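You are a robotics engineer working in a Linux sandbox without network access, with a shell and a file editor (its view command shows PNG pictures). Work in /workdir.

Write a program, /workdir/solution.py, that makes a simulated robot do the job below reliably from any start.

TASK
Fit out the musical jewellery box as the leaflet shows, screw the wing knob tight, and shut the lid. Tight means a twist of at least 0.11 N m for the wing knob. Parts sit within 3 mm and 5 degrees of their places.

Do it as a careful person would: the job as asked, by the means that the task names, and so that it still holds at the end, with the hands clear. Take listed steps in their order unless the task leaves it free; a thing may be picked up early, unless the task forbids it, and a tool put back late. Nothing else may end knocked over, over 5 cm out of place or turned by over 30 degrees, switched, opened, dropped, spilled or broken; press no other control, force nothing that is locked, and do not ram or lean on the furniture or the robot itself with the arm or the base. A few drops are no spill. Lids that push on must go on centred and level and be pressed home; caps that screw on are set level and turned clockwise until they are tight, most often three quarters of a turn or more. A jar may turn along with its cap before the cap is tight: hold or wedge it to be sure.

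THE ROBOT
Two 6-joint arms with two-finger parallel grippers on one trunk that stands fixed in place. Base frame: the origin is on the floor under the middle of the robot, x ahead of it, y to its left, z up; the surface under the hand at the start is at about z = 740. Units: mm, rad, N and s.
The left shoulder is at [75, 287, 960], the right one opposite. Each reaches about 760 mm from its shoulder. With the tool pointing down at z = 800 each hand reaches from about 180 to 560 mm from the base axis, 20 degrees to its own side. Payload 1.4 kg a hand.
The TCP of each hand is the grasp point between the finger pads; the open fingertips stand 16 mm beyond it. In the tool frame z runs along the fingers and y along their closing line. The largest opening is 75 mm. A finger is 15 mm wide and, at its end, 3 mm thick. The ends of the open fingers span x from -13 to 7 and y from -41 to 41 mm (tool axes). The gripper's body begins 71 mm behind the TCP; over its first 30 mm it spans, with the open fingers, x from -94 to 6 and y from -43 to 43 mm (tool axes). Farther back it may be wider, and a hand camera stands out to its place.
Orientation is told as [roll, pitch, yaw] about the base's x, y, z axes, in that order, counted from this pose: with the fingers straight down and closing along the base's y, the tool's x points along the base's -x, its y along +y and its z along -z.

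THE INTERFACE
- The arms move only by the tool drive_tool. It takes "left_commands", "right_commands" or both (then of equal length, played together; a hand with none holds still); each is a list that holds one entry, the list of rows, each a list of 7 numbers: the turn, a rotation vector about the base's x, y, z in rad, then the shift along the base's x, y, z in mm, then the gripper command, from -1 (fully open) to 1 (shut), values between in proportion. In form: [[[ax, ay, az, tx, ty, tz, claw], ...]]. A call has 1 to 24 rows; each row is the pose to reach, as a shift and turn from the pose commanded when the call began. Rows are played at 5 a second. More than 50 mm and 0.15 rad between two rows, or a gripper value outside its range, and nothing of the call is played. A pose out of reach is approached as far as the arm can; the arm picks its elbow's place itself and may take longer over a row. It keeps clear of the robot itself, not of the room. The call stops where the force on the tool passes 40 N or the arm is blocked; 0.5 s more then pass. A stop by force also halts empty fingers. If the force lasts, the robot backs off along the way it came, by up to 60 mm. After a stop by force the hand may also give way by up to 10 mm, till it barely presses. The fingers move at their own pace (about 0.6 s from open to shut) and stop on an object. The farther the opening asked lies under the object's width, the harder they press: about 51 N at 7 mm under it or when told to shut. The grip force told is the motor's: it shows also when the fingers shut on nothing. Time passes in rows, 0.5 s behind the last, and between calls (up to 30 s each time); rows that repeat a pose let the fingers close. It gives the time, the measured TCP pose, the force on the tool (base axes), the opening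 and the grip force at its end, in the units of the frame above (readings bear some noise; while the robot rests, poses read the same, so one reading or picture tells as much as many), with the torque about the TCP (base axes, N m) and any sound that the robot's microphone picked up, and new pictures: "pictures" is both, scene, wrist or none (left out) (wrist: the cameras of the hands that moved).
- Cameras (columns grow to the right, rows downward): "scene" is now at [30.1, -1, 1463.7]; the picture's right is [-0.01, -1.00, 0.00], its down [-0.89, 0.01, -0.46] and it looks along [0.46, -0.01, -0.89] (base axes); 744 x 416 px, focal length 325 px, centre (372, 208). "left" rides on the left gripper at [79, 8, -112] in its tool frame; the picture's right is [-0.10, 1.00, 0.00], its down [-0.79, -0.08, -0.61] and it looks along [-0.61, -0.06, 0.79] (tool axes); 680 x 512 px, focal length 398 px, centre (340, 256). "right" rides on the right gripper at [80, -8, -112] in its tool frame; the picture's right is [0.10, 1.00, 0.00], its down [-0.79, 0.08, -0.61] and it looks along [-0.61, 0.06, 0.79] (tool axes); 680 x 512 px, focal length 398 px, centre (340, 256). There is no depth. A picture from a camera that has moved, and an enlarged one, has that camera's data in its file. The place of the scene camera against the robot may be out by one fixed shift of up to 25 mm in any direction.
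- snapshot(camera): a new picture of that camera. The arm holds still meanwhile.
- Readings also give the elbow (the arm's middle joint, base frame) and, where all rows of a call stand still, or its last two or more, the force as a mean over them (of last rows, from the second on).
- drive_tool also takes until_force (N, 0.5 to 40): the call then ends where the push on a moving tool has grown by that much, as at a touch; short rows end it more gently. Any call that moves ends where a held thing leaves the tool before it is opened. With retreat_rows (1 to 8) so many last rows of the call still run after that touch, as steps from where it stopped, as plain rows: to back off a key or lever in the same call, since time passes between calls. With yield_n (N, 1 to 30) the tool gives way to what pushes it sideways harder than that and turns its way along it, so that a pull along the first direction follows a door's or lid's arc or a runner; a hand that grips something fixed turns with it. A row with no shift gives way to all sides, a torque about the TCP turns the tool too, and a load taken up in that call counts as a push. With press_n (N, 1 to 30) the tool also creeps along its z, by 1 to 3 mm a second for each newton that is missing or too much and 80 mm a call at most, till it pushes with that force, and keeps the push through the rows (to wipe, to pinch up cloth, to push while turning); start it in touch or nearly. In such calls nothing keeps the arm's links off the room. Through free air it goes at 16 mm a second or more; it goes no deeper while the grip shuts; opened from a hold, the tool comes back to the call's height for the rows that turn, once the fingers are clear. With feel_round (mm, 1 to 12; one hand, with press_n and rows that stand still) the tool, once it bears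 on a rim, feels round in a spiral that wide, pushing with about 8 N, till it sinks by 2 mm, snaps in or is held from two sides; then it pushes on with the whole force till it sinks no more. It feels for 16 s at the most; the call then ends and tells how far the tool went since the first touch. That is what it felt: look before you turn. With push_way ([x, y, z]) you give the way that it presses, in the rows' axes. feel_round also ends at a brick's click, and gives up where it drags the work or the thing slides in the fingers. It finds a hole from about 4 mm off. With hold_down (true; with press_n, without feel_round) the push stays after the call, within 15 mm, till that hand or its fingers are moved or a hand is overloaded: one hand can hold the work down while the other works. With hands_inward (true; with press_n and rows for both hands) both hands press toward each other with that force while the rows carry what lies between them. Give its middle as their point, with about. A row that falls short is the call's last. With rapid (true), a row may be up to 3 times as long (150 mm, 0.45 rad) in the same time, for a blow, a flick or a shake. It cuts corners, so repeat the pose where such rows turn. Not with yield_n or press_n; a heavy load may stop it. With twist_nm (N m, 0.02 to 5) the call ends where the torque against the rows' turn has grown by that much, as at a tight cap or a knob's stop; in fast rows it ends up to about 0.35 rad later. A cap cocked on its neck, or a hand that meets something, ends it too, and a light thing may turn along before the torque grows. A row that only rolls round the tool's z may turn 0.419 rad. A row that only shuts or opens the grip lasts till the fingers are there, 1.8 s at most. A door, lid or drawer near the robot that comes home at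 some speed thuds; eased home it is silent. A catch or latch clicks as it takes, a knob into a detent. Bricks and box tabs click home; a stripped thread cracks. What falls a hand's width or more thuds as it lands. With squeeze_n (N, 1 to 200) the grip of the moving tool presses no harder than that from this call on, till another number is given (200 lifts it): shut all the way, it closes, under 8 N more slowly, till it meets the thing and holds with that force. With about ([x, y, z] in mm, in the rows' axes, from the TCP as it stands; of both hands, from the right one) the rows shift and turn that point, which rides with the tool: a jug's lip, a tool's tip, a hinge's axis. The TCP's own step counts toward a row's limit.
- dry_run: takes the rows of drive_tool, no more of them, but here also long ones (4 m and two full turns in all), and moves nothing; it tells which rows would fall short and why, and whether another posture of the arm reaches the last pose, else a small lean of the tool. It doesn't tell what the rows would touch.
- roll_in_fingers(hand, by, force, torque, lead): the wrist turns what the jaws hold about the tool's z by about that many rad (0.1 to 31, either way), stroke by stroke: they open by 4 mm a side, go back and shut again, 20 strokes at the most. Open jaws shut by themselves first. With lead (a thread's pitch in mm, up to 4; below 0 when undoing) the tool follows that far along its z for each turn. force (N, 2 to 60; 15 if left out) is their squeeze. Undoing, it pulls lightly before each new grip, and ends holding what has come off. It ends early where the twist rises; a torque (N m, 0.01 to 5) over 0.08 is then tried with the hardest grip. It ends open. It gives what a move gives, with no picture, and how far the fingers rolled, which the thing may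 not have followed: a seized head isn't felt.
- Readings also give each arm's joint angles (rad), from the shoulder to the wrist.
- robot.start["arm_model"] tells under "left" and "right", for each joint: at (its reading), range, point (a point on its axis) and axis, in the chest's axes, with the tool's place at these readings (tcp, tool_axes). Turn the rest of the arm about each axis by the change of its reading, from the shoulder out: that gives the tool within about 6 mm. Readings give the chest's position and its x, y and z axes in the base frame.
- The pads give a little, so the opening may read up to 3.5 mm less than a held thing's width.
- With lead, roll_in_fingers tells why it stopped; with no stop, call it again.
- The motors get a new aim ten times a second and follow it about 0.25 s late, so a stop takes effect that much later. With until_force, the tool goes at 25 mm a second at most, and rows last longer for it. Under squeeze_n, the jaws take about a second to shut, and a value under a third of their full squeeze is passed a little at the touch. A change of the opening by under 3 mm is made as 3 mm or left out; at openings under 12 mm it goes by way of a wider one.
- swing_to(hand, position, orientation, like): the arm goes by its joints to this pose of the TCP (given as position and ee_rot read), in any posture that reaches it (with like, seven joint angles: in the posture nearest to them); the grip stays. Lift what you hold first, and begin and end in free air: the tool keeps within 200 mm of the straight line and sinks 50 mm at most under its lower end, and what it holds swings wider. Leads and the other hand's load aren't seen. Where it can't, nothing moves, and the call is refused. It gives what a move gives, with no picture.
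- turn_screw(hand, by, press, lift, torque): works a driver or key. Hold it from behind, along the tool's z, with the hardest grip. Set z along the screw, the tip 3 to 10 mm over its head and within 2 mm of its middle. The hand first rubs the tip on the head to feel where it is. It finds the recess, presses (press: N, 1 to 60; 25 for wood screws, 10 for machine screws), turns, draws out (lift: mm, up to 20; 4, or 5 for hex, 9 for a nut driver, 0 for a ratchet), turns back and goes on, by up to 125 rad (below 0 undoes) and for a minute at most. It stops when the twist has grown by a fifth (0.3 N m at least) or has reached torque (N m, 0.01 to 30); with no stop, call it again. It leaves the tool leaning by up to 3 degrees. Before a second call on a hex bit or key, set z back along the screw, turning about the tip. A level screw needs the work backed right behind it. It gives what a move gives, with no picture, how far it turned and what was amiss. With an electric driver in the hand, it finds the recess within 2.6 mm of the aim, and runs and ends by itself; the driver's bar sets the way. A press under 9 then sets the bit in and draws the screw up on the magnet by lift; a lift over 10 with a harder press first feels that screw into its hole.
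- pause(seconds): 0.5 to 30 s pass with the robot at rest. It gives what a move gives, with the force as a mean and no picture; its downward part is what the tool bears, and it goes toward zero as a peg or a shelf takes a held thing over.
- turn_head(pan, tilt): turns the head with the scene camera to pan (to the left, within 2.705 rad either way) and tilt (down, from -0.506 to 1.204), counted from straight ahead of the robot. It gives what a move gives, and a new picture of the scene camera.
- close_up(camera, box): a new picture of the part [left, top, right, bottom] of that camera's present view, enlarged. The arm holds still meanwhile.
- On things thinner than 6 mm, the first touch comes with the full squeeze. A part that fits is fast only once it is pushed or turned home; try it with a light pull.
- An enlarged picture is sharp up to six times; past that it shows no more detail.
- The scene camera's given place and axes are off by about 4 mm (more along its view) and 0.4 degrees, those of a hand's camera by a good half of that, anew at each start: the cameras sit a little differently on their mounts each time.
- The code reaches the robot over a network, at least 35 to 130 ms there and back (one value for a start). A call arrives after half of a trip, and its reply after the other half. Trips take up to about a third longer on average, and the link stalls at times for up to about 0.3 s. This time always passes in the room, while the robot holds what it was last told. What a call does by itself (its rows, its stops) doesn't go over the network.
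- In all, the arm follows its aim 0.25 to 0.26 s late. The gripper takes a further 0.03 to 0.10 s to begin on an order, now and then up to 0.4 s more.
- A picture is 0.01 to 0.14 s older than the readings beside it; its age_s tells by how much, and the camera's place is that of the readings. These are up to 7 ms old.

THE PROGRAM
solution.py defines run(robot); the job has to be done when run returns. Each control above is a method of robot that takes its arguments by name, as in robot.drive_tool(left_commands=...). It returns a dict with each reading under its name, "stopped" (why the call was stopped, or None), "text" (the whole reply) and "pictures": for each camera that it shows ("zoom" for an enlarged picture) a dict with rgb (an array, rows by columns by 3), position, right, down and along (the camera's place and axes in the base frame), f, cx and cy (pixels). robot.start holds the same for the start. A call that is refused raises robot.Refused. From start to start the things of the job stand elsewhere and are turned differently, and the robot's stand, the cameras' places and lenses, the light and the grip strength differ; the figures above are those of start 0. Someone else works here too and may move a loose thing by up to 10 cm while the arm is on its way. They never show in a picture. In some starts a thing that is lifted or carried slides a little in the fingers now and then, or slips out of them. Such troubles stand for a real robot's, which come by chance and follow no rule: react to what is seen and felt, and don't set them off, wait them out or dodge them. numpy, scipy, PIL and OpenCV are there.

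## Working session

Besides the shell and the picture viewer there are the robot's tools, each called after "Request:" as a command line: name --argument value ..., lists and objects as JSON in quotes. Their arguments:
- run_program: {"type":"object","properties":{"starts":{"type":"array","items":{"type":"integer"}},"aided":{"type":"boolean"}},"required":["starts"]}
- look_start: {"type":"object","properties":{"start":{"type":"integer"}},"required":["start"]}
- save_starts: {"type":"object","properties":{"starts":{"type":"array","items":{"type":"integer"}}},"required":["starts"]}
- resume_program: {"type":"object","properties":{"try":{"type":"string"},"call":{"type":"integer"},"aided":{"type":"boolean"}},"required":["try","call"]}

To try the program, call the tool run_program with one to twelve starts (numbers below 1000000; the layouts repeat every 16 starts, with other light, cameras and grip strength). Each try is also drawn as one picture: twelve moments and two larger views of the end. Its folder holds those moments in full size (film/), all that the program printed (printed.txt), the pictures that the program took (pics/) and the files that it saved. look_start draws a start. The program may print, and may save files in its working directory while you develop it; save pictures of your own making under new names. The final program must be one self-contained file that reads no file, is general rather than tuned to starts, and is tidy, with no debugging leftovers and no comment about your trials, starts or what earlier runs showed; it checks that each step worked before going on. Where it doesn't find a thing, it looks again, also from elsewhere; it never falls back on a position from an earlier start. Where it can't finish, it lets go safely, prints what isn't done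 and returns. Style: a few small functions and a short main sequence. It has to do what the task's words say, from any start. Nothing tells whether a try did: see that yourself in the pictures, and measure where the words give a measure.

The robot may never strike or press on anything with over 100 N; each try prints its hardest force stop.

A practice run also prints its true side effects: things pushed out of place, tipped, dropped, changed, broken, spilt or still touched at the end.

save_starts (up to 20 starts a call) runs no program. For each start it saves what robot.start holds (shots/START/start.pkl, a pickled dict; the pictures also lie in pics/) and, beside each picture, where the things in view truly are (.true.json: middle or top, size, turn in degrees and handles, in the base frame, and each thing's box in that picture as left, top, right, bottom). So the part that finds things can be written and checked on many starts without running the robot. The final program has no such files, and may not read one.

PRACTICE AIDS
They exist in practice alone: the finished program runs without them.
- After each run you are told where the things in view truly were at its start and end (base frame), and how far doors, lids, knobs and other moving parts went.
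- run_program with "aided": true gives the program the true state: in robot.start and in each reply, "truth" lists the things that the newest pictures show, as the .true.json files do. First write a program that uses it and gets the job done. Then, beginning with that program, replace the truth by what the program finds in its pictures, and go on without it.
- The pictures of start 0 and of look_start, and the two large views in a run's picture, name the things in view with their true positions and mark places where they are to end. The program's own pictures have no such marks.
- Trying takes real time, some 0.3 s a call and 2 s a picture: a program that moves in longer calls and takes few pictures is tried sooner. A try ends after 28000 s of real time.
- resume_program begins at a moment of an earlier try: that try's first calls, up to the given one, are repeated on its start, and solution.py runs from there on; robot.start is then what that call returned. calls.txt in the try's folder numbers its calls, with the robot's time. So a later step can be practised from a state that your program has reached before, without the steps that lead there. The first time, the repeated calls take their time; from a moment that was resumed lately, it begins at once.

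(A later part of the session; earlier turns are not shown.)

```bash
cd /workdir && cat src/d_models.py src/e_arm.py src/e_kit.py
```

```text
# ---------------------------------------------------------------- the gripper and the kit

TIP = 15.7
FINGER = ((TIP, -5.9, 6.2, 2.68), (-14.1, -27.6, 8.5, 6.1), (-51.3, -51.3, 8.5, 21.5), (-69, -64, 8.5, 21.6))
RAIL = block(-94, 4, -58, 58, -80, -66)


def fingers(gap, sections=FINGER):
    """Both fingers in the tool frame, from their sections: z, least x, greatest x and thickness."""
    rings = [[(x, gap / 2 + y, z) for x, y in ((a, 0), (b, 0), (b, thick), (a, 0.8 * thick))]
             for z, a, b, thick in sections]
    return [np.array(p + q) * (1, side, 1) for side in (1, -1) for p, q in zip(rings, rings[1:])]


@cache
def gripper(gap):
    """The fingers, and with some room to spare the rail, the wrist and the camera."""
    return Shape(fingers(gap) + [block(-96, 11, -gap / 2 - 26, gap / 2 + 26, -80, -66), block(-98, 10, -58, 58, -108, -76),
                                 lathe([(42, -108), (62, -140), (62, -240)], -44, 0, 10),
                                 block(0, 108, -25, 25, -142, -106)], step=8)


HINGE = move(0, 67.45, 34)
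BOX = Shape([block(-105, 105, -60, 60, 0, 6)]
            + [block(-112, 112, 60 * s, 67 * s, 0, 34) for s in BOTH]
            + [block(105 * s, 112 * s, -60, 60, 0, 34) for s in BOTH]
            + [block(a, b, 57 * s, 60 * s, 6, 31) for s in BOTH for a, b in ((-102, -38.2), (-31.8, 31.8), (38.2, 102))]
            + [block(102 * s, 105 * s, 3.2 * t, 60 * t, 6, 31) for s in BOTH for t in BOTH]
            + [lathe([(2.3, 6), (2.3, 13.3), (1.5, 17.3)], 21 * s, 37.5, 12) for s in BOTH]
            + [lathe([(1.8, 71.3 * s - 10), (1.8, 71.3 * s + 10)], 35, 67, 12)[:, ::-1] for s in BOTH], step=3)
LID = Shape([block(-112, 112, a, b, 0, 33) for a, b in ((-134.45, -127.55), (-7.3, -0.45))]
            + [block(105 * s, 112 * s, -127.55, -7.3, 0, 33) for s in BOTH]
            + [block(-105, 105, a, b, 29.6, 29.7) for a, b in ((-127.55, -117.6), (-17.5, -7.3))]
            + [block(95.2 * s, 105 * s, -117.6, -17.5, 29.6, 29.7) for s in BOTH], step=4)
OPEN_BOX = joined((BOX, move()), (LID, HINGE @ turn('x', -np.pi)))
SHUT_BOX = joined((BOX, move()), (LID, HINGE))
CONTENTS = Shape([block(-104, 104, -59, 59, 0, 37.5)], 50)
LONG_DIVIDER = Shape([plank([(-102.8, 0), (102.8, 0), (104.6, 1.8), (104.6, 12.5), (-104.6, 12.5), (-104.6, 1.8)]),
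                      plank([(31.9, 12.5), (31.9, 23.5), (30.7, 26), (-30.7, 26), (-31.9, 23.5), (-31.9, 12.5)])]
                     + [plank([(38.1, 12.5), (104.6, 12.5), (104.6, 26), (39.3, 26), (38.1, 23.5)]) * (s, 1, 1)
                        for s in BOTH], step=1.5)
SHORT_DIVIDER = Shape([plank([(-59.5, 13.3), (59.5, 13.3), (59.5, 26), (-59.5, 26)])]
                      + [plank([(3, 0), (57.7, 0), (59.5, 1.8), (59.5, 13.3), (3, 13.3)]) * (s, 1, 1) for s in BOTH],
                      step=1.5)
RACK = Shape([block(-45, 45, -62.5, 62.5, 0, 8)]
             + [block(-45, 45, y + 3.1 * s, y + 9.1 * s, 8, 15) for y in (-45, 0, 45) for s in BOTH], step=3)
MOVEMENT = Shape([slab(56, 44, 2, [(0, 0), (0, 4)], 2), lathe([(13, 4), (13, 22), (12, 23)], 0, 8),
                  lathe([(2.55, 23), (2.55, 34), (1.7, 35)], 0, 8, 12),
                  lathe([(5.55, -16.7), (5.55, 16.7)], 11.7, -14.4, 16)[:, ::-1]]
                 + [disc(3, 21 * s, 8, 4) for s in BOTH]
                 + [block(18.9 * s, 23.1 * s, -20, -9, 4, 22.9) for s in BOTH], step=1.5)
COVER = Shape([slab(62, 52.4, 2.2, [(0, 0), (0, 4.8)], 2), disc(3.4, 0, 8, 4.8)], step=1.5)
KNOB = Shape([lathe([(6, 0), (6, 12), (5, 13)]), disc(2.85, 0, 0, -0.05, 12), block(-8.5, 8.5, -2, 2, 13.1, 22)]
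             + [lathe([(7.5, -2.03), (7.5, 2.03)], 8.5 * s, 18.5)[:, [0, 2, 1]] for s in BOTH], step=1)
ROLL = Shape([slab(20.7, 53, 2, [(0, 0), (0, 17.6)], 2), slab(20.7, 53.3, 9.5, [(0, 17.6)] + rounding(6, 31.5, 1), 3)],
             step=1.5, crease=170)
PILLOW = Shape([slab(62, 49, 8.8, rounding(6.1, 0, -1) + rounding(5.8, 34, 1), 3)], step=2)
PAD = Shape([slab(62, 51.8, 1, [(0, 0), (0, 29.2)], 2)]
            + [disc(1.95, 14.2 * i, 13.2 * j, 29.6, 8) for i in (-1.5, -0.5, 0.5, 1.5) for j in (-1, 0, 1)], step=2)
REST = Shape([slab(130, 60, 1.5, [(0, 0), (0, 5)], 1)], step=3)
LEAFLET = Shape([np.array([(x, y + k, z) for x in (-210, 210) for y, z in ((0, 0), (130, 265)) for k in (0, 4)], float)],
                step=5)
STAND = Shape([block(-200, 146, -385, 385, 885, 915)] + [lathe([(50, 915), (50, 1020)], 60, 300 * s, 12) for s in BOTH],
              step=15)


# ---------------------------------------------------------------- the arms

SIDE = {'left': -1, 'right': 1}
LOW = np.array([-2.58, -1.53, 0.42, -1.535, 0.035, -2.059])
HIGH = np.array([3.01, 2.05, 3.05, 1.535, 3.106, 2.059])
SLACK = np.array([0.0065, 0.018, 0.019, 0.015, 0.013, 0.014])  # rad by which friction holds a joint back
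STIFFNESS = np.array([80e3, 80e3, 80e3, 10e3, 10e3, 10e3])  # N mm to the rad
WRIST_TO_TCP = move(44, 0, 166.25)


def links(side, q):
    """The frames of the elbow, the forearm's end, the wrist and the tool."""
    s = SIDE[side]
    elbow = move(60, -300 * s, 960) @ turn('z', s * q[0]) @ move(20) @ turn('y', q[1]) @ move(z=264) @ turn('y', q[2])
    forearm = elbow @ move(-60, 0, 245)
    wrist = forearm @ turn('y', q[3]) @ move(z=74) @ turn('x', s * (q[4] - np.pi / 2)) @ turn('z', s * q[5])
    return elbow, forearm, wrist, wrist @ WRIST_TO_TCP


def forward(side, q):
    return links(side, q)[-1]


def wrist_angles(side, swing, T):
    """The pitch of the whole arm and the last two joint angles that give the tool the orientation of T."""
    s, B = SIDE[side], turn('z', -swing) @ T
    return (np.arctan2(B[0, 2], B[2, 2]) % (2 * np.pi), np.pi / 2 - s * np.arcsin(np.clip(B[1, 2], -1, 1)),
            s * np.arctan2(B[1, 0], B[1, 1]))


def joints(side, T):
    """The joint angles for a tool pose; out of reach, the elbow comes out below its range."""
    s, forearm = SIDE[side], np.hypot(60, 245)
    wrist = (T @ inv(WRIST_TO_TCP))[:3, 3] - (60, -300 * s, 960)
    swing = np.arctan2(wrist[1], wrist[0])
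    pitch, lean, roll = wrist_angles(side, swing, T)
    out, up = np.hypot(*wrist[:2]) - 20 - 74 * np.sin(pitch), wrist[2] - 74 * np.cos(pitch)
    c = (out ** 2 + up ** 2 - 264 ** 2 - forearm ** 2) / (2 * 264 * forearm)
    bend = np.arccos(np.clip(c, -1, 1))
    shoulder = np.arctan2(out, up) - np.arctan2(forearm * np.sin(bend), 264 + forearm * np.cos(bend))
    elbow = bend + np.arctan2(60, 245)
    return np.array([s * swing, shoulder, elbow - max(c - 1, 0), pitch - shoulder - elbow, lean, roll])


def leeway(q):
    """How far the joints are from their limits; an arm that is nearly stretched counts as at its limit."""
    return float(min((q - LOW).min(), (HIGH - q).min(), (q[2] - 0.55) / 2))


def strain(side, q, force):
    """By how much the joints have to be aimed past q for the tool to push with this force."""
    levers = np.array([forward(side, q + d)[:3, 3] - forward(side, q - d)[:3, 3] for d in 1e-4 * np.eye(6)]) / 2e-4
    return levers @ force / STIFFNESS


# ---------------------------------------------------------------- the job

def pinch(x, y, z, across, width, approach=move()):
    """Fingertips that come down to a point of a thing and close across its x or y on that width."""
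    return move(x, y, z) @ approach @ turn('z', np.pi / 2 * (across == 'x')) @ DOWN, width


@dataclass(frozen=True, eq=False)
class Kind:
    """How a sort of thing looks and how it is handled."""
    name: str
    shape: Shape
    colour: str = ''
    patch: float = 0  # the width of its patch of that colour
    share: float = 0  # of its silhouette that has the colour, at least
    merit: float = 0.47  # of a fit that is believed, at least
    pinches: tuple = ()
    squeeze: float = 50
    entry: float = 26  # the height over its seat at which it first meets the box
    drop: float = 0  # the greatest height over its seat at which it may be let go
    twist: float = 0  # the turn that makes it fast on its seat
    twofold: bool = False  # whether it looks the same after half a turn
    rests: tuple = (move(),)  # the ways in which it lies at the start
    stands: bool = True  # whether it can be set down upright on the table


@dataclass(eq=False)
class Thing:
    kind: Kind
    pose: np.ndarray = None  # None while it isn't known
    holder: 'Thing' = None  # the rack or the box that it is in
    slot: np.ndarray = None  # its pose on the holder
    fallen: bool = False


SOFT = 5  # the squeeze for things that give
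JEWEL_BOX = Kind('box', OPEN_BOX, 'walnut', 200, 0.3, 0.42)
LEAFLET_KIND = Kind('leaflet', LEAFLET)
DIVIDER_RACK = Kind('rack', RACK, 'wood', 110, 0.35)
PARTS_REST = Kind('rest', REST, 'wood', 60, 0.2, twofold=True)
LONG = Kind('long divider', LONG_DIVIDER, 'wood', 40, 0.4, 0.55, (pinch(0, 0, 12, 'y', 5.1),), twofold=True, stands=False)
SHORT = Kind('short divider', SHORT_DIVIDER, 'wood', 40, 0.4, 0.55, tuple(pinch(27 * s, 0, 12, 'y', 5.1) for s in BOTH),
             twofold=True, stands=False)
WORKS = Kind('movement', MOVEMENT, 'brass', 35, 0.12, 0.47, (pinch(0, 8, 14, 'x', 26),))
PLATE = Kind('cover', COVER, 'brass', 50, 0.4, 0.55, (pinch(0, 0, 1, 'x', 62),), 25, 12, 6, rests=(move(z=14), move()))
WING_KNOB = Kind('wing knob', KNOB, 'steel', 25, 0.1, 0.43,
                 (pinch(0, 0, 14, 'y', 4), pinch(0, -5, 5, 'x', 12, turn('x', -108 * DEG))), 30, 2, twist=80 * DEG,
                 twofold=True, rests=(move(z=9.9) @ turn('x', 108 * DEG), move()))
RING_ROLL = Kind('ring roll', ROLL, 'burgundy', 30, 0.4, 0.56, (pinch(0, 0, 19, 'y', 53), pinch(0, 0, 12, 'x', 20.7)),
                 SOFT, drop=17, twofold=True)
CUSHION = Kind('pillow', PILLOW, 'cream', 50, 0.25, 0.6, (pinch(0, 0, 19, 'y', 49), pinch(0, 0, 19, 'x', 62)),
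               SOFT, drop=16, twofold=True)
EARRING_PAD = Kind('earring pad', PAD, 'black', 55, 0.5, 0.5, (pinch(0, 0, 19, 'y', 51.8), pinch(0, 0, 19, 'x', 62)),
                   SOFT, drop=16, twofold=True)

FLOOR = 6.2
SEATS = [(LONG, move(z=FLOOR)), *((SHORT, flat(35 * s, 0, np.pi / 2, FLOOR)) for s in BOTH), (WORKS, move(0, 29.5, FLOOR)),
         (PLATE, move(0, 29.5, 29.2)), (WING_KNOB, move(0, 37.5, 40)),
         *((RING_ROLL, move(x, -29.7, FLOOR)) for x in (-91, -48.6, -69.8)), (EARRING_PAD, move(69.8, -29.7, FLOOR)),
         *((CUSHION, move(69.8 * s, 29.7, FLOOR)) for s in (-1, 1))]


def laden(thing, things):
    """The shape of a thing together with the dividers that are in it."""
    riders = [(t.kind.shape, t.slot) for t in things if t.holder is thing and t.kind in (LONG, SHORT)]
    return joined((thing.kind.shape, move()), *riders) if riders else thing.kind.shape


def kit():
    """The things on the table, the box first."""
    rack = Thing(DIVIDER_RACK)
    return [Thing(JEWEL_BOX), Thing(LEAFLET_KIND), rack,
            *(Thing(kind, holder=rack, slot=move(0, y, 8.05)) for kind, y in ((LONG, 45), (SHORT, 0), (SHORT, -45))),
            *map(Thing, (PARTS_REST, PLATE, WORKS, CUSHION, CUSHION, EARRING_PAD, *[RING_ROLL] * 3, WING_KNOB))]
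```

```bash
cd /workdir && cat src/f_hand.py src/g_find.py
```

```text
class Trouble(Exception):
    """A step went wrong, and things may no longer be where they were."""


class OutOfReach(Trouble):
    """No hand can work at the box where it stands."""


class Link:
    """The robot, with its latest readings."""

    def __init__(self, robot):
        self.robot, self.state = robot, robot.start

    def call(self, name, **arguments):
        try:
            reply = getattr(self.robot, name)(**arguments)
        except self.robot.Refused as refusal:
            raise Trouble(f'{name} was refused: {refusal}')
        if 'left_position' in reply:
            self.state = reply
        return reply

    def drive(self, moves, **options):
        """One call that takes each of these hands through its list of commanded poses."""
        rows = {f'{hand.side}_commands': [[[*np.roll(between(hand.aim, T), 3).tolist(), hand.claw] for T in poses]]
                for hand, poses in moves.items()}
        reply = self.call('drive_tool', **rows, **options)
        fault = reply['stopped'] or next((reply[key] for key in reply if 'out of reach' in key), None)
        for hand, poses in moves.items():
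            hand.aim, hand.in_step = (hand.read, False) if fault else (poses[-1], hand.in_step)
        if fault:
            raise Trouble(f'a move was cut short: {fault}')

    def play(self, moves):
        """Takes each of these hands through its list of joint aims, all in step."""
        rows = [[hand.aim for hand in moves]]
        for aims in zip(*moves.values()):
            steps = [(last, between(last, forward(hand.side, np.clip(q, LOW + 0.005, HIGH - 0.005))))
                     for hand, last, q in zip(moves, rows[-1], aims)]
            n = int(max(max(norm(d[:3]) / 48, norm(d[3:]) / 0.145) for _, d in steps)) + 1
            rows += [[nudge(last, d * (k + 1) / n) for last, d in steps] for k in range(n)]
        for part in np.array_split(rows[1:], (len(rows) + 22) // 24):
            self.drive(dict(zip(moves, part.swapaxes(0, 1))))


class Hand:
    """One arm with its camera.

    The joints stick and give, so they are aimed past their goals. The tool lies off its readings; what
    the camera shows of that is kept as an offset of the wrist's joints and a shift."""

    def __init__(self, link, side):
        self.link, self.side = link, side
        self.aim, self.in_step, self.claw, self.learnt = self.read, True, -1.0, False
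        self.offset, self.shift = np.zeros(6), np.zeros(3)
        self.mount = inv(self.read) @ View(link.state['pictures'][side]).pose
        self.load = self.held = self.form = None  # the thing in the fingers, its pose in the tool frame and its shape
        self.width = 0.0

    def reading(self, name):
        return self.link.state[f'{self.side}_{name}']

    @property
    def read(self):
        T = move(*self.reading('position'))
        T[:3, :3] = Rotation.from_euler('xyz', self.reading('ee_rot')).as_matrix()
        return T @ DOWN

    @property
    def q(self):
        return joints(self.side, self.read)

    @property
    def gap(self):
        return self.reading('finger_gap')

    @property
    def pose(self):
        return self.place(self.q)

    def place(self, q):
        return move(*self.shift) @ forward(self.side, q + self.offset)

    def solve(self, T):
        return joints(self.side, move(*-self.shift) @ T) - self.offset

    def correct(self, T):
        """Takes note that the tool truly is at T."""
        q = self.q
        self.offset[3:] = np.array(wrist_angles(self.side, SIDE[self.side] * q[0], T)) - q[3:] - (q[1] + q[2], 0, 0)
        self.shift += T[:3, 3] - self.pose[:3, 3]

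    def resync(self):
        """After a move that was cut short, agrees with the robot again on the commanded pose; needs free air."""
        if not self.in_step:
            self.aim = self.read
            self.link.call('swing_to', hand=self.side, position=self.reading('position'), orientation=self.reading('ee_rot'))
            self.in_step = True

    def lead(self, path, force=(0, 0, 0)):
        """The aims for a path of joint angles: ahead by what friction holds back, and strained to push with force."""
        path = np.array(path)
        ahead = path[np.minimum(np.arange(len(path)) + 2, len(path) - 1)] - np.vstack([self.q, path[:-1]])
        aims = path + 0.85 * SLACK * np.clip(ahead / 0.002, -1, 1) + [strain(self.side, q, force) for q in path]
        return [*aims, aims[-1]]

    def follow(self, path, press=0.0):
        self.link.play({self: self.lead(path, (0, 0, -press))})

    def glide(self, T, step=10.0, press=0.0):
        """Goes to T along a straight line, at most step mm a row."""
        start = self.pose
        d = between(start, T)
        n = int(max(norm(d[:3]) / step, norm(d[3:]) / (0.005 * step))) + 1
        self.follow([self.solve(nudge(start, d * (k + 1) / n)) for k in range(n)], press)

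    def settle(self, T, within=0.8, tries=5):
        """Creeps up on T until the tool is about that many mm from it."""
        goal = self.solve(T)
        for _ in range(tries):
            if norm(between(self.pose, T) * (1, 1, 0.6, 50, 50, 70)) < within:
                break
            q = self.q
            error, tension = goal - q, joints(self.side, self.aim) - q
            way = np.sign(error) * (np.abs(error) > within * np.array([1, 1, 1, 1.5, 2, 4]) * 1e-3)
            push = np.where(way * tension > 0.4 * SLACK, way * tension + 0.05 * SLACK, 0.5 * SLACK)
            self.link.play({self: [q + way * push + np.where(way, 0.7 * error, 0.5 * tension)]})

    def grip(self, gap, squeeze=200):
        """Sets the fingers and waits till they have come to rest."""
        self.claw = float(np.clip(1 - gap / 37.5, -1, 1))
        for _ in range(7):
            before = self.gap
            self.link.drive({self: [self.aim]}, squeeze_n=squeeze)
            if abs(self.gap - gap) < 1.5 or abs(self.gap - before) < 0.4 and self.reading('finger_force') > 0.3 * min(squeeze, 20):
                break

    def slacken(self):
        """Takes the strain off the joints."""
        self.link.play({self: [self.q]})

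    def look(self):
        """A view from the camera, posed in the tool frame, with the fingers masked."""
        view = View(self.link.call('snapshot', camera=self.side)['pictures'][self.side])
        view.pose = self.mount
        view.mask = ~ndimage.maximum_filter(view.silhouette(Shape(fingers(self.gap + 3.5) + [RAIL], 50), np.eye(4)), 9)
        return view

    def seize(self, thing, hold):
        self.slacken()
        self.grip(0, thing.kind.squeeze)
        note('seize', self.gap, hold.width)
        shape, soft = thing.kind.shape, thing.kind.squeeze == SOFT
        if not hold.width * (0.6 if soft else 0.92) - 2.5 < self.gap < hold.width + 4:
            raise Trouble(f'the fingers missed the {thing.kind.name}')
        squash = np.eye(3) - soft * (1 - self.gap / hold.width) * np.diag(hold.grasp[:3, 1].round() ** 2)
        self.load, self.held, self.width = thing, inv(hold.grasp), hold.width
        self.form = Shape([solid @ squash for solid in shape.solids], shape.step, shape.crease)

    def check_load(self, view, variants=((0,) * 6,)):
        """Sees how the load sits in the fingers."""
        T, support = locate(view, self.form, self.held, (2.5, 0.5, 1.5, 0.012, 0.04, 0.02), 6, variants)
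        note('held', support, between(self.held, T))
        if support < 0.25:
            raise Trouble(f'the {self.load.kind.name} has slipped')
        self.held = T

    def calibrate(self, views):
        """Finds how the camera sits on its mount from views of the open fingers."""
        shape, spread = Shape(fingers(75, FINGER[:3]), 1.5, 170), (3, 3, 3, 0.01, 0.01, 0.01)
        for view in views:
            view.pose, view.mask = self.mount, np.ones_like(view.mask)
            view.blockers = [(Shape([block(-70, 20, -70, 70, -60, -46)], 50), np.eye(4), 0)]
        guesses = [np.eye(4)] + [T for view in views for T in slide_onto(view, shape, np.eye(4), 6, grain=0.6, keep=2)]
        fits = [refine(views, shape, T, spread, (8, 6, 4, 3, 2, 2), np.eye(4)) for T in guesses]
        self.mount = inv(max(fits, key=lambda fit: fit[1])[0]) @ self.mount


# ---------------------------------------------------------------- finding things on the table

AREA = (130, 870, -700, 500)  # the part of the table that is searched: least and greatest x and y
SCALE = 1.25  # pixels to the mm in a plan


def plan_of(views, rise=0.0):
    """Joins views from one spot into a picture that looks straight down; unseen pixels are masked."""
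    x0, x1, y0, y1 = AREA
    eye, size = views[0].eye + (0, 0, rise), (int((y1 - y0) * SCALE), int((x1 - x0) * SCALE))
    picture = dict(rgb=np.zeros((*size[::-1], 3), np.uint8), f=SCALE * (eye[2] - TABLE), position=eye,
                   cx=SCALE * (y1 - eye[1]), cy=SCALE * (x1 - eye[0]),
                   right=(0, -1, 0), down=(-1, 0, 0), along=(0, 0, -1))
    ground = View(picture).on_level(np.mgrid[:size[0], :size[1]].T, TABLE)
    seen = np.zeros(len(ground), bool)
    for view in views:
        uv = view.project(ground - (0, 0, rise)).astype(np.float32)
        new = view.shows(ground - (0, 0, rise), 0) & ~seen
        warped = cv2.remap(view.rgb, uv.reshape(*size[::-1], 2), None, cv2.INTER_CUBIC)
        picture['rgb'].reshape(-1, 3)[new] = warped.reshape(-1, 3)[new]
        seen |= new
    plan = View(picture)
    plan.mask = seen.reshape(size[::-1])
    return plan


def hues(plan):
    """Masks of the pixels that have each colour of the kit, judged against the grey of the table around them."""
    light = plan.tone.mean(-1)
    slope = np.hypot(*np.gradient(cv2.GaussianBlur(light, (0, 0), 0.7)))
    detail = slope > max(0.02, 4.5 * np.median(slope[plan.mask]))
    plain = plan.mask & ~ndimage.maximum_filter(detail, 9) & (np.ptp(plan.tone, axis=2) < 0.3) & (light > 4.2)
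    usual = np.median(plan.tone[plain], axis=0)
    plain &= abs(light - usual.mean()) < 0.35
    weight = cv2.blur(plain.astype(np.float32), (251, 251))[..., None] + 0.05
    d = plan.tone - usual - cv2.blur((plan.tone - usual) * plain[..., None], (251, 251)) / weight
    light, red, yellow = d.mean(-1), d[..., 0] - d[..., 1], d[..., 1] - d[..., 2]
    found = dict(burgundy=(red > 0.45) & (yellow < 0.1), walnut=(red > 0.25) & (light < -0.25) & (yellow < 0.7),
                 cream=(light > 0.1) & (red < 0.13) & (yellow > 0.04) & (yellow < 0.3),
                 black=(light < -0.6) & (abs(red) < 0.2) & (abs(yellow) < 0.3),
                 brass=(yellow > np.clip(2 * red, 0.28, 0.65)) | ((light > 0.35) & (red > 0.06) & (yellow > 0.14)),
                 wood=(abs(light) < 0.6) & (red > 0.1) & (red < 0.35) & (yellow > 0.18) & (yellow < 0.6),
                 bare=plain, steel=detail & ndimage.minimum_filter((abs(red) < 0.12) & (abs(yellow) < 0.15), 9))
    return {name: mask & plan.mask for name, mask in found.items()}


def seeds(mask, width, share, count):
    """The middles of the patches, about that many mm wide, that hold at least that share of the mask."""
    size = int(width * SCALE / 3)
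    dense = cv2.resize(mask.astype(np.float32), None, fx=1 / 3, fy=1 / 3, interpolation=cv2.INTER_AREA)
    dense = cv2.GaussianBlur(dense, (0, 0), size / 3)
    peaks = np.argwhere((dense == ndimage.maximum_filter(dense, size)) & (dense > 0.6 * share))
    return [3 * p[::-1] + 1 for p in sorted(peaks, key=lambda p: -dense[tuple(p)])[:count]]


def sightings(plan, colour, kind, shape, rests, doubt=2.0):
    """The poses in which the plan shows this shape, best first, each with its merit; doubt is that of the height."""
    found = []
    for rest in rests:
        corners = apply(rest, shape.corners)
        middle = (corners.min(0) + corners.max(0)) / 2
        lying = move(*-middle[:2]) @ rest
        centred = Shape([apply(lying, s) for s in shape.solids], max(1.0, shape.radius / 25), shape.crease)
        grain = max(0.9, centred.radius / 28)
        turns = np.arange(0, 180 if kind.twofold and rest[2, 2] > 0.9 else 360, 2.2 * grain / centred.radius / DEG) * DEG
        reaches = (round(2.5 * grain + 2), round(1.5 * grain + 2), round(grain + 2), 3, 2)
        for pixel in seeds(colour, kind.patch, kind.share, int(3 + 300 / kind.patch)):
            x, y, _ = plan.on_level(pixel, TABLE + middle[2])[0]
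            fits = [refine([plan], centred, T, (8, 8, doubt, 0.01, 0.01, 0.1), reaches)[:2]
                    for T in slide_onto(plan, centred, flat(x, y, 0), 0.6 * max(centred.radius, kind.patch), turns,
                                        grain, 5)]
            for T, support in sorted(fits, key=lambda fit: -fit[1])[:1]:
                shown = len(outline(plan, centred, T)[0]) / len(centred.edges(apply(inv(T), plan.eye)))
                inside = plan.silhouette(centred, T) & plan.mask
                if shown > 0.35 and colour[inside].mean() > kind.share:
                    found.append((support * shown ** 0.2, flat(*T[:2, 3], heading(T), T[2, 3]) @ lying))
    return sorted(found, key=lambda item: -item[0])


def leaflet_behind(plan, box):
    """The pose of the leaflet's foot, which stands across the table beyond the box."""
    foot, x = Shape([LEAFLET.corners * (1, 0.3, 0.3)], step=5), apply(box, OPEN_BOX.corners)[:, 0].max()
    guesses = slide_onto(plan, foot, flat(x + 50, box[1, 3], 0), 150, np.arange(-105, -74, 2.5) * DEG, 4, 20)
    fits = [refine([plan], foot, T, (8, 8, 1, 0.003, 0.003, 0.1))[:2] for T in guesses if T[0, 3] > x - 10]
    return max(fits, key=lambda fit: fit[1], default=[flat(x + 20, box[1, 3], -np.pi / 2)])[0]


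def scene_views(link):
    """Enlarged views from the head that tile the table."""
    whole = View(link.call('turn_head', pan=0, tilt=1.0)['pictures']['scene'])
    uv = whole.project(np.array([(x, y, TABLE) for x in (AREA[0] + 40, AREA[1]) for y in AREA[2:]]))
    low, high = np.maximum(uv.min(0), 0), np.minimum(uv.max(0), whole.size)
    counts = np.ceil((high - low) / (whole.size * whole.f / 1200 - 2)).astype(int)
    cell = ((high - low) / counts / whole.size).max() * whole.size + 2
    corners = product(*(np.linspace(a, b, n) for a, b, n in zip(low, high - cell, counts)))
    return [View(link.call('close_up', camera='scene', box=[*corner, *(corner + cell)])['pictures']['zoom'])
            for corner in corners]


def scene_plan(views, rise):
    """The plan of the table from the head's views, raised by that much, without the robot's dark stand."""
    plan = plan_of(views, rise)
    dark = (plan.tone[:, int(150 * SCALE):int(850 * SCALE)].mean(-1) < 4.3).mean(1) > 0.8
    dark[:int((AREA[1] - 270) * SCALE)] = False
    if dark.any():
        plan.mask[dark.argmax() - 3:, :int((AREA[3] + 510) * SCALE)] = False
    return plan


def ways_to_lie(shape):
    """The poses of a shape on each face of its convex hull that it can come to rest on."""
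    hull, rests = ConvexHull(shape.corners), []
    faces, numbers = np.unique(hull.equations.round(3), axis=0, return_inverse=True)
    a, b, c = shape.corners[hull.simplices].swapaxes(0, 1)
    areas = np.bincount(numbers, np.linalg.norm(np.cross(b - a, c - a), axis=1))
    for face in faces[areas > 0.3 * areas.max()]:
        rests.append(move(z=-face[3]))
        rests[-1][:3, :3] = Rotation.align_vectors([0, 0, -1], face[:3])[0].as_matrix()
    return rests


def find(plan, things):
    """Gives a pose to each thing without one that the plan shows; holders come before what lies on them."""
    colours, taken = hues(plan), np.zeros(plan.mask.shape, bool)
    for thing in sorted(things, key=lambda thing: thing.pose is None):
        kind = thing.kind
        if thing.pose is None and thing.holder and thing.holder.pose is not None:
            thing.pose = thing.holder.pose @ thing.slot
        if thing.pose is None and kind is LEAFLET_KIND and things[0].pose is not None:
            thing.pose = leaflet_behind(plan, things[0].pose)
        if thing.pose is None and not thing.holder and kind.colour:
            shape = laden(thing, things)
            rests = [*kind.rests, *(ways_to_lie(shape) if thing.fallen else [])]
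            for merit, T in sightings(plan, colours[kind.colour] & ~taken, kind, shape, rests)[:1]:
                thing.pose = T if merit > kind.merit else None
        if thing.pose is not None and kind is not PARTS_REST:
            taken |= ndimage.maximum_filter(plan.silhouette(kind.shape, thing.pose), 5 if kind.colour == 'wood' else 11)
    return colours['bare'] | taken


def known_ground(plan, known, things):
    """Points of the table, among the things on it, with nothing unknown around them."""
    room = ndimage.distance_transform_edt(ndimage.binary_closing(known, iterations=8)) / SCALE
    points = np.array(list(product(range(260, 520, 20), range(-460, 420, 20))), float)
    hull = ConvexHull(np.vstack([apply(thing.pose, thing.kind.shape.corners)[:, :2] for thing in things])).equations
    col, row = plan.project(np.c_[points, np.full(len(points), TABLE)]).astype(int).T
    return points[(room[row, col] > 45) & ((points @ hull[:, :2].T + hull[:, 2]).max(1) < -15)]
```

```bash
cd /workdir && cat src/h_plan.py src/i_bench.py src/k_knob.py src/m_main.py
```

```text
# ---------------------------------------------------------------- planning

LIFT = 70.0  # how high things are raised to be carried


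def tilt(T):
    """The angle between the tool and straight down."""
    return np.arccos(np.clip(-T[2, 2], -1, 1))


def bearing(hand, T):
    """The direction in which T lies from the hand's shoulder."""
    return np.arctan2(T[1, 3] + 300 * SIDE[hand.side], T[0, 3] - 60)


def clearance(T, gap, obstacles):
    """About how near the gripper at T comes to the obstacles, up to 12 mm; none if it meets the table."""
    hand = gripper(round(gap))
    least = 12 if apply(T, hand.corners)[:, 2].min() > TABLE + 0.5 else 0
    for shape, pose in obstacles:
        M = inv(pose) @ T
        if np.hypot(*apply(M, hand.corners)[:, :2].T).min() < shape.radius + 70:
            least = min(least, shape.distance(apply(M, hand.points)), hand.distance(apply(inv(M), shape.points)))
    return least


def effort(hand, T, heights=(0, LIFT)):
    """How awkward it is for the hand to work at these heights over T; infinite where it can't."""
    room = min(leeway(hand.solve(raised(T, height))) for height in heights)
    return (0.1 / room) ** 2 + (tilt(T) / 0.6) ** 2 if room > 0.05 else np.inf


def apart(hand, T, other, M):
    """Whether the two arms keep clear of each other with their tools at these poses."""
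    chains = [np.array([frame[:3, 3] for frame in links(h.side, h.solve(pose))]) for h, pose in ((hand, T), (other, M))]
    a, b = (np.linspace(chain[:-1], chain[1:], 6).reshape(-1, 3) for chain in chains)
    return np.linalg.norm(a[:, None] - b, axis=2).min() > 125 and clearance(T, 30, [(gripper(75), M)]) > 11


def route(hand, T, obstacles):
    """A path of joint angles to T that keeps up and, by bowing in, clear of the obstacles."""
    corners = gripper(round(hand.gap)).corners
    if hand.load:
        corners = np.vstack([corners, apply(hand.held, hand.load.kind.shape.corners)])
    start, goal = hand.q, hand.solve(T)
    floor = min(TABLE + LIFT + 10, *(apply(M, corners)[:, 2].min() for M in (hand.pose, T)))
    n = int(max(np.abs(goal - start) / (0.075, 0.07, 0.07, 0.1, 0.1, 0.11))) + 3
    shares = [0.6 * t + 0.4 * t * t * (3 - 2 * t) for t in np.arange(1, n + 1) / n]
    for inward, upward in ((0, 0), (0, 40), (50, 0), (-50, 40), (110, 20), (-100, 90), (170, 60)):
        path = []
        for share in shares:
            q, bow = start + (goal - start) * share, np.sin(np.pi * share)
            M = hand.place(q)
            M = move(*apply(turn('z', SIDE[hand.side] * q[0]), (-inward * bow, 0, upward * bow))) @ M
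            path.append(hand.solve(raised(M, max(0, floor - apply(M, corners)[:, 2].min()))))
        if all(clearance(hand.place(np.clip(q, LOW, HIGH)), hand.gap, obstacles) > min(10, 40 * (1 - share), 40 * share) - 1
               for q, share in zip(path, shares)):
            return path
    raise Trouble(f'there is no free way for the {hand.side} hand')


class Bench:
    """The robot at the table, with what it knows of the things there."""

    def __init__(self, robot):
        self.link, self.things = Link(robot), kit()
        self.hands = [Hand(self.link, side) for side in SIDE]
        self.box, self.home = self.things[0], None  # home: where the box stood before it was drawn nearer
        self.rise, self.ground = None, np.zeros((0, 2))

    def other(self, hand):
        return self.hands[hand is self.hands[0]]

    def holding(self, thing):
        return next((hand for hand in self.hands if hand.load is thing), None)

    def standing(self, *without):
        """The things that stand somewhere known, but for these."""
        return [thing for thing in self.things if thing.pose is not None and thing not in without and not self.holding(thing)]

    def obstacles(self, hand, *without):
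        return [(STAND, move(*hand.shift))] + [(thing.kind.shape, thing.pose) for thing in self.standing(*without)]

    def spots(self, thing, count):
        """Some points of the table, well apart, where there is room for the thing."""
        others, chosen = self.standing(thing), []
        taken = np.vstack([apply(t.pose, t.kind.shape.points[::3])[:, :2] for t in others])
        free = [p for p in self.ground if np.linalg.norm(taken - p, axis=1).min() > thing.kind.shape.radius + 14
                and not any((abs(apply(inv(self.box.pose), (*p, TABLE))[:2] - (0, y)) < (112, 67)).all() for y in (0, 135))]
        for p in sorted(free, key=lambda p: norm((p[0] - 340, (abs(p[1]) - 170) / 2))):
            if len(chosen) < count and all(norm(p - q) > 90 for q in chosen):
                chosen.append(p)
        return chosen

    def place(self, thing, pose):
        """Takes note of where a thing is, and with it what is in it."""
        thing.pose = pose
        for part in self.things:
            if part.holder is thing:
                part.pose = None if pose is None else pose @ part.slot

    def go(self, hand, T):
        other = self.other(hand)
        hand.resync()
        hand.follow(route(hand, T, self.obstacles(hand) + [(gripper(round(other.gap)), other.pose)]))

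    def park(self, *hands):
        for hand in hands:
            s = SIDE[hand.side]
            T = flat(180, -520 * s, -0.9 * s, 980) @ turn('y', -0.45) @ DOWN
            if norm(between(hand.pose, T)[:3]) > 50:
                self.go(hand, T)

    def reach(self, hand, T):
        """Brings the hand over T, with the other one out of its way."""
        self.park(self.other(hand))
        self.go(hand, raised(T, LIFT))

    def survey(self):
        """Finds the things anew from the head, and then the hands' errors."""
        self.park(*self.hands)
        views = scene_views(self.link)
        if self.rise is None:
            plan = scene_plan(views, 0)
            boxes = sightings(plan, hues(plan)['walnut'], JEWEL_BOX, OPEN_BOX, JEWEL_BOX.rests, 20)
            if not boxes:
                raise Trouble('the box is not to be seen')
            self.rise = TABLE - boxes[0][1][2, 3]
        for thing in self.things:
            thing.pose = thing.pose if thing.kind is LEAFLET_KIND else None
        plan = scene_plan(views, self.rise)
        known = find(plan, [thing for thing in self.things if not self.holding(thing)])
        note('survey', [t.kind.name for t in self.things if t.pose is None])
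        if self.box.pose is None:
            raise Trouble('the box is not to be seen')
        self.ground = known_ground(plan, known, self.standing())
        for hand in self.hands:
            if not hand.load:
                self.learn(hand)

    def learn(self, hand):
        """Finds, over the box, how the camera sits and how far the hand lies off its readings."""
        box = self.box.pose
        self.park(self.other(hand))
        hand.grip(75)
        self.go(hand, flat(*box[:2, 3], bearing(hand, box), 900) @ move(-70) @ turn('y', -0.2) @ DOWN)
        if not hand.learnt:
            hand.calibrate([View(self.link.robot.start['pictures'][hand.side]), hand.look()])
        view = hand.look()
        view.pose = hand.pose @ hand.mount
        T, support = locate(view, laden(self.box, self.things), box, (20, 20, 20, 0.06, 0.06, 0.06), 40,
                            [(0, 0, z, 0, 0, yaw) for z in (-12, 12) for yaw in (-0.07, 0, 0.07)])
        note('learn', hand.side, support, between(box, T))
        if support < 0.5:
            self.place(self.box, None)
            raise Trouble('the box is not where it was')
        hand.correct(box @ inv(T) @ hand.pose)
        hand.learnt = True

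    def search(self, kind):
        """Looks round the table with the hands' cameras till a thing of this kind is found."""
        for (x, yaw), hand in product(((250, 1), (250, -1), (430, 1), (430, -1), (450, 0)), self.hands):
            s = SIDE[hand.side]
            if not hand.load and not self.loose(kind):
                self.reach(hand, flat(x, -(300 - 40 * yaw) * s, 1.3 * yaw * s, TABLE + 100) @ DOWN)
                view = hand.look()
                view.pose = hand.pose @ hand.mount
                find(plan_of([view]), [thing for thing in self.things if thing.pose is not None or thing.kind is kind])
                note('search', hand.side, [t.pose[:3, 3].round() for t in self.loose(kind)])

    def loose(self, kind):
        """The things of this kind that are known to stand or be held outside the box."""
        return [thing for thing in self.things
                if thing.kind is kind and thing.holder is not self.box and (thing.pose is not None or self.holding(thing))]

    def fetchable(self, kind):
        """The handiest loose thing of this kind; where none is known, looks for one."""
        if self.box.pose is None or not self.loose(kind):
            self.survey()
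            self.search(kind)
        if not self.loose(kind):
            raise Trouble(f'no {kind.name} is to be seen')
        return min(self.loose(kind), key=lambda thing: 0 if self.holding(thing) else norm((thing.pose - self.box.pose)[:2, 3]))

    def sight(self, hand, thing, reach):
        """Looks at a thing that stands level; mends its place, the hand's height and tilt, and the pose of the load."""
        view = hand.look()
        if hand.load:
            hand.check_load(view)
            view.blockers = [(hand.form, hand.pose @ hand.held, 2)]
        view.pose = hand.pose @ hand.mount
        view.blockers += [(t.kind.shape, t.pose, 1.5) for t in self.standing(thing)
                          if t.kind.colour and norm((t.pose - thing.pose)[:2, 3]) < 130
                          and not (t.holder is thing and t.kind in (LONG, SHORT))]
        spread = np.array([0, 0, 0.5, 0.003, 0.003, 0]) + reach * np.array([1, 1, 0.15, 0.0005, 0.0005, 0.005])
        T, support = locate(view, laden(thing, self.things), thing.pose, spread, reach)
        note('sight', thing.kind.name, support, between(thing.pose, T))
        if support < 0.35:
            self.place(thing, None)
            raise Trouble(f'the {thing.kind.name} is not where it was')
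        self.place(thing, nudge(thing.pose, between(thing.pose, T) * (1, 1, 0, 0, 0, 1)))
        hand.correct(thing.pose @ inv(T) @ hand.pose)
        return view

    def inspect(self, hand, part, reach=4):
        """The pose in the box in which the hand's camera sees a part, and how well that is borne out."""
        view = self.sight(hand, self.box, 6)
        view.pose = hand.pose @ hand.mount
        view.blockers = [(BOX, self.box.pose, -1)] + [(t.kind.shape, t.pose, 0.5) for t in self.standing(part)
                                                      if t.holder is self.box]
        T, support = locate(view, part.kind.shape, part.pose, (2, 2, 3, 0.03, 0.03, 0.05), reach,
                            [(0, 0, z, 0, 0, 0) for z in (0, 8)])
        note('inspect', part.kind.name, support, between(part.pose, T))
        return inv(self.box.pose) @ T, support


# ---------------------------------------------------------------- the wing knob

TIGHT = 0.2  # N m of twist beyond that of the free-running knob
PIECES = 8  # the twist is read so often in a half turn


def spanner(knob, hand, lean):
    """The pose of fingertips that stand over the knob, leaning outward, and the gap that its wings need."""
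    gap = 14.5 + 8 * np.tan(lean)
    T = flat(*knob[:2, 3], bearing(hand, knob), knob[2, 3] + 18 + (gap / 2 + 3) * np.sin(lean))
    return T @ turn('y', -lean) @ DOWN @ move(z=3 - TIP), gap


def stroke_plan(bench, knob):
    """The hand, the lean and the first roll for the easiest half turns of the knob."""
    def cost(hand, lean, first):
        poses = [spanner(knob.pose, hand, lean)[0] @ turn('z', first + roll) for roll in np.linspace(0, np.pi, 7)]
        room = min(leeway(hand.solve(raised(T, height))) for T in poses for height in (-5, 30))
        free = room > 0.04 and all(clearance(T, 50, bench.obstacles(hand, knob)) > 2 for T in poses)
        return (0.1 / room) ** 2 + (lean / 0.25) ** 2 + (norm((hand.pose - knob.pose)[:3, 3]) > 150) if free else np.inf

    plan = min(product(bench.hands, np.radians(range(0, 31, 5)), np.radians((-110, -90, -70))), key=lambda plan: cost(*plan))
    if cost(*plan) == np.inf:
        raise OutOfReach('no hand can turn the wing knob')
    return plan


def stroke(hand, T, start, usual):
    """Rolls the tool from start to half a turn past T; true if the twist rises by enough on the way."""
    for k, end in enumerate(np.linspace(0, np.pi, PIECES + 1)):
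        if end > start:
            hand.follow([hand.solve(T @ turn('z', roll)) for roll in np.linspace(start, end, 4)[1:]])
            twist, start = abs(hand.reading('torque') @ hand.read[:3, 2]), end
            if twist > np.median(usual[k] or 0.12) + TIGHT:
                note('tight', k, twist, usual[k])
                return True
            usual[k].append(twist)
    note('stroke', [round(float(u[-1]), 2) for u in usual if u])
    return False


def tighten(bench):
    """Screws the knob down by half turns, its wings loose between the fingers, till it is tight."""
    knob = next(thing for thing in bench.things if thing.kind is WING_KNOB)
    hand, lean, first = stroke_plan(bench, knob)
    note('strokes', hand.side, lean / DEG, first / DEG)

    def tool():
        return spanner(knob.pose, hand, lean)[0] @ turn('z', first)

    wings = inv(tool()) @ knob.pose
    roll, usual = np.arctan2(wings[1, 0], wings[0, 0]) % np.pi, [[] for _ in range(PIECES + 1)]
    hand.grip(50)
    bench.reach(hand, tool() @ turn('z', roll))
    hand.glide(raised(tool() @ turn('z', roll), 35))
    bench.sight(hand, bench.box, 15)
    hand.glide(raised(tool() @ turn('z', roll), 18))
    bench.inspect(hand, knob)
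    for _ in range(22):
        hand.glide(tool() @ turn('z', roll), 4)
        hand.grip(spanner(knob.pose, hand, lean)[1])
        tight = stroke(hand, tool(), roll, usual)
        hand.slacken()
        hand.grip(50)
        if tight:
            break
        knob.slot = move(z=-0.4 * (knob.slot[2, 3] > 34)) @ knob.slot
        knob.pose, roll = bench.box.pose @ knob.slot, 0
        hand.follow([hand.solve(tool() @ turn('z', back)) for back in np.linspace(np.pi, 0, 23)[1:]])
    knob.pose = flat(*knob.pose[:2, 3], heading(hand.pose), knob.pose[2, 3])
    knob.slot = inv(bench.box.pose) @ knob.pose
    hand.glide(raised(hand.pose, 30))
    if not tight:
        raise Trouble('the wing knob does not get tight')
    bench.inspect(hand, knob)
    tell(bench, knob)


# ---------------------------------------------------------------- recovering from trouble

TRIES = 6


def back_off(hand):
    """Draws the tool away from its work; empty fingers open a little first."""
    low = hand.pose[2, 3] < TABLE + LIFT
    if not hand.load and hand.gap < 60:
        hand.grip(hand.gap + 12)
    hand.glide(raised(hand.pose, LIFT) if low else hand.pose @ move(z=-50 * (not hand.load)), 6)
    hand.resync()


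def put_aside(bench, hand):
    """Lays the load on the table, however it sits in the fingers."""
    thing, ways = hand.load, []
    for (x, y), yaw in product(bench.spots(thing, 8), np.radians(range(0, 360, 30))):
        T = flat(x, y, yaw) @ turn('y', -0.2) @ DOWN
        corners = np.vstack([apply(hand.held, thing.kind.shape.corners), gripper(round(hand.gap)).corners])
        T = move(*-(T[:3, :3] @ hand.held[:3, 3])[:2], TABLE + 3 - apply(T, corners)[:, 2].min()) @ T
        ways.append((effort(hand, T) + 100 * (clearance(T, 75, bench.obstacles(hand)) < 3), T))
    if not ways:
        raise Trouble(f'there is no room for the {thing.kind.name}')
    T = min(ways, key=lambda way: way[0])[1]
    bench.reach(hand, T)
    hand.glide(T, 5)
    thing.pose, thing.fallen = None, True
    let_go(hand, min(hand.width + 20, 75))


def recover(bench, keep=True):
    """Frees the hands; a load stays in the fingers only if it is to be kept and is seen to sit well."""
    for hand in sorted(bench.hands, key=lambda hand: bool(hand.load)):
        if hand.load and hand.gap < 0.5 * hand.width:
            hand.load.pose, hand.load.fallen, hand.load = None, True, None
        if hand.pose[0, 3] > 200 or abs(hand.pose[1, 3]) < 480:
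            back_off(hand)
    for hand in bench.hands:
        if hand.load:
            try:
                hand.check_load(hand.look())
            except Trouble:
                keep = False
            if not keep:
                put_aside(bench, hand)


def attempt(bench, step):
    """Carries out a step, and after trouble tries again; true once it is done."""
    trouble = None
    for count in range(TRIES):
        try:
            if trouble:
                recover(bench, keep=count % 3 > 0 and not isinstance(trouble, OutOfReach))
            if isinstance(trouble, OutOfReach):
                draw_nearer(bench)
            step(bench)
            return True
        except Trouble as error:
            trouble = error
            print(trouble)
            note('TROUBLE', trouble)
            tell(bench, None)
    return False


def stand_clear(bench):
    recover(bench, keep=False)
    bench.park(*bench.hands)


# ---------------------------------------------------------------- the main sequence

def steps():
    for kind, seat in SEATS:
        yield f'fit the {kind.name}', partial(fit, kind=kind, seat=seat)
        if kind is WING_KNOB:
            yield 'screw the wing knob tight', tighten
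    yield 'shut the lid', shut
    yield 'put the box back', push_back


def run(robot):
    bench, todo = Bench(robot), list(steps())
    while todo and attempt(bench, todo[0][1]):
        todo.pop(0)
    attempt(bench, stand_clear)
    print('not done: ' + ', '.join(name for name, _ in todo) if todo else 'done')
```

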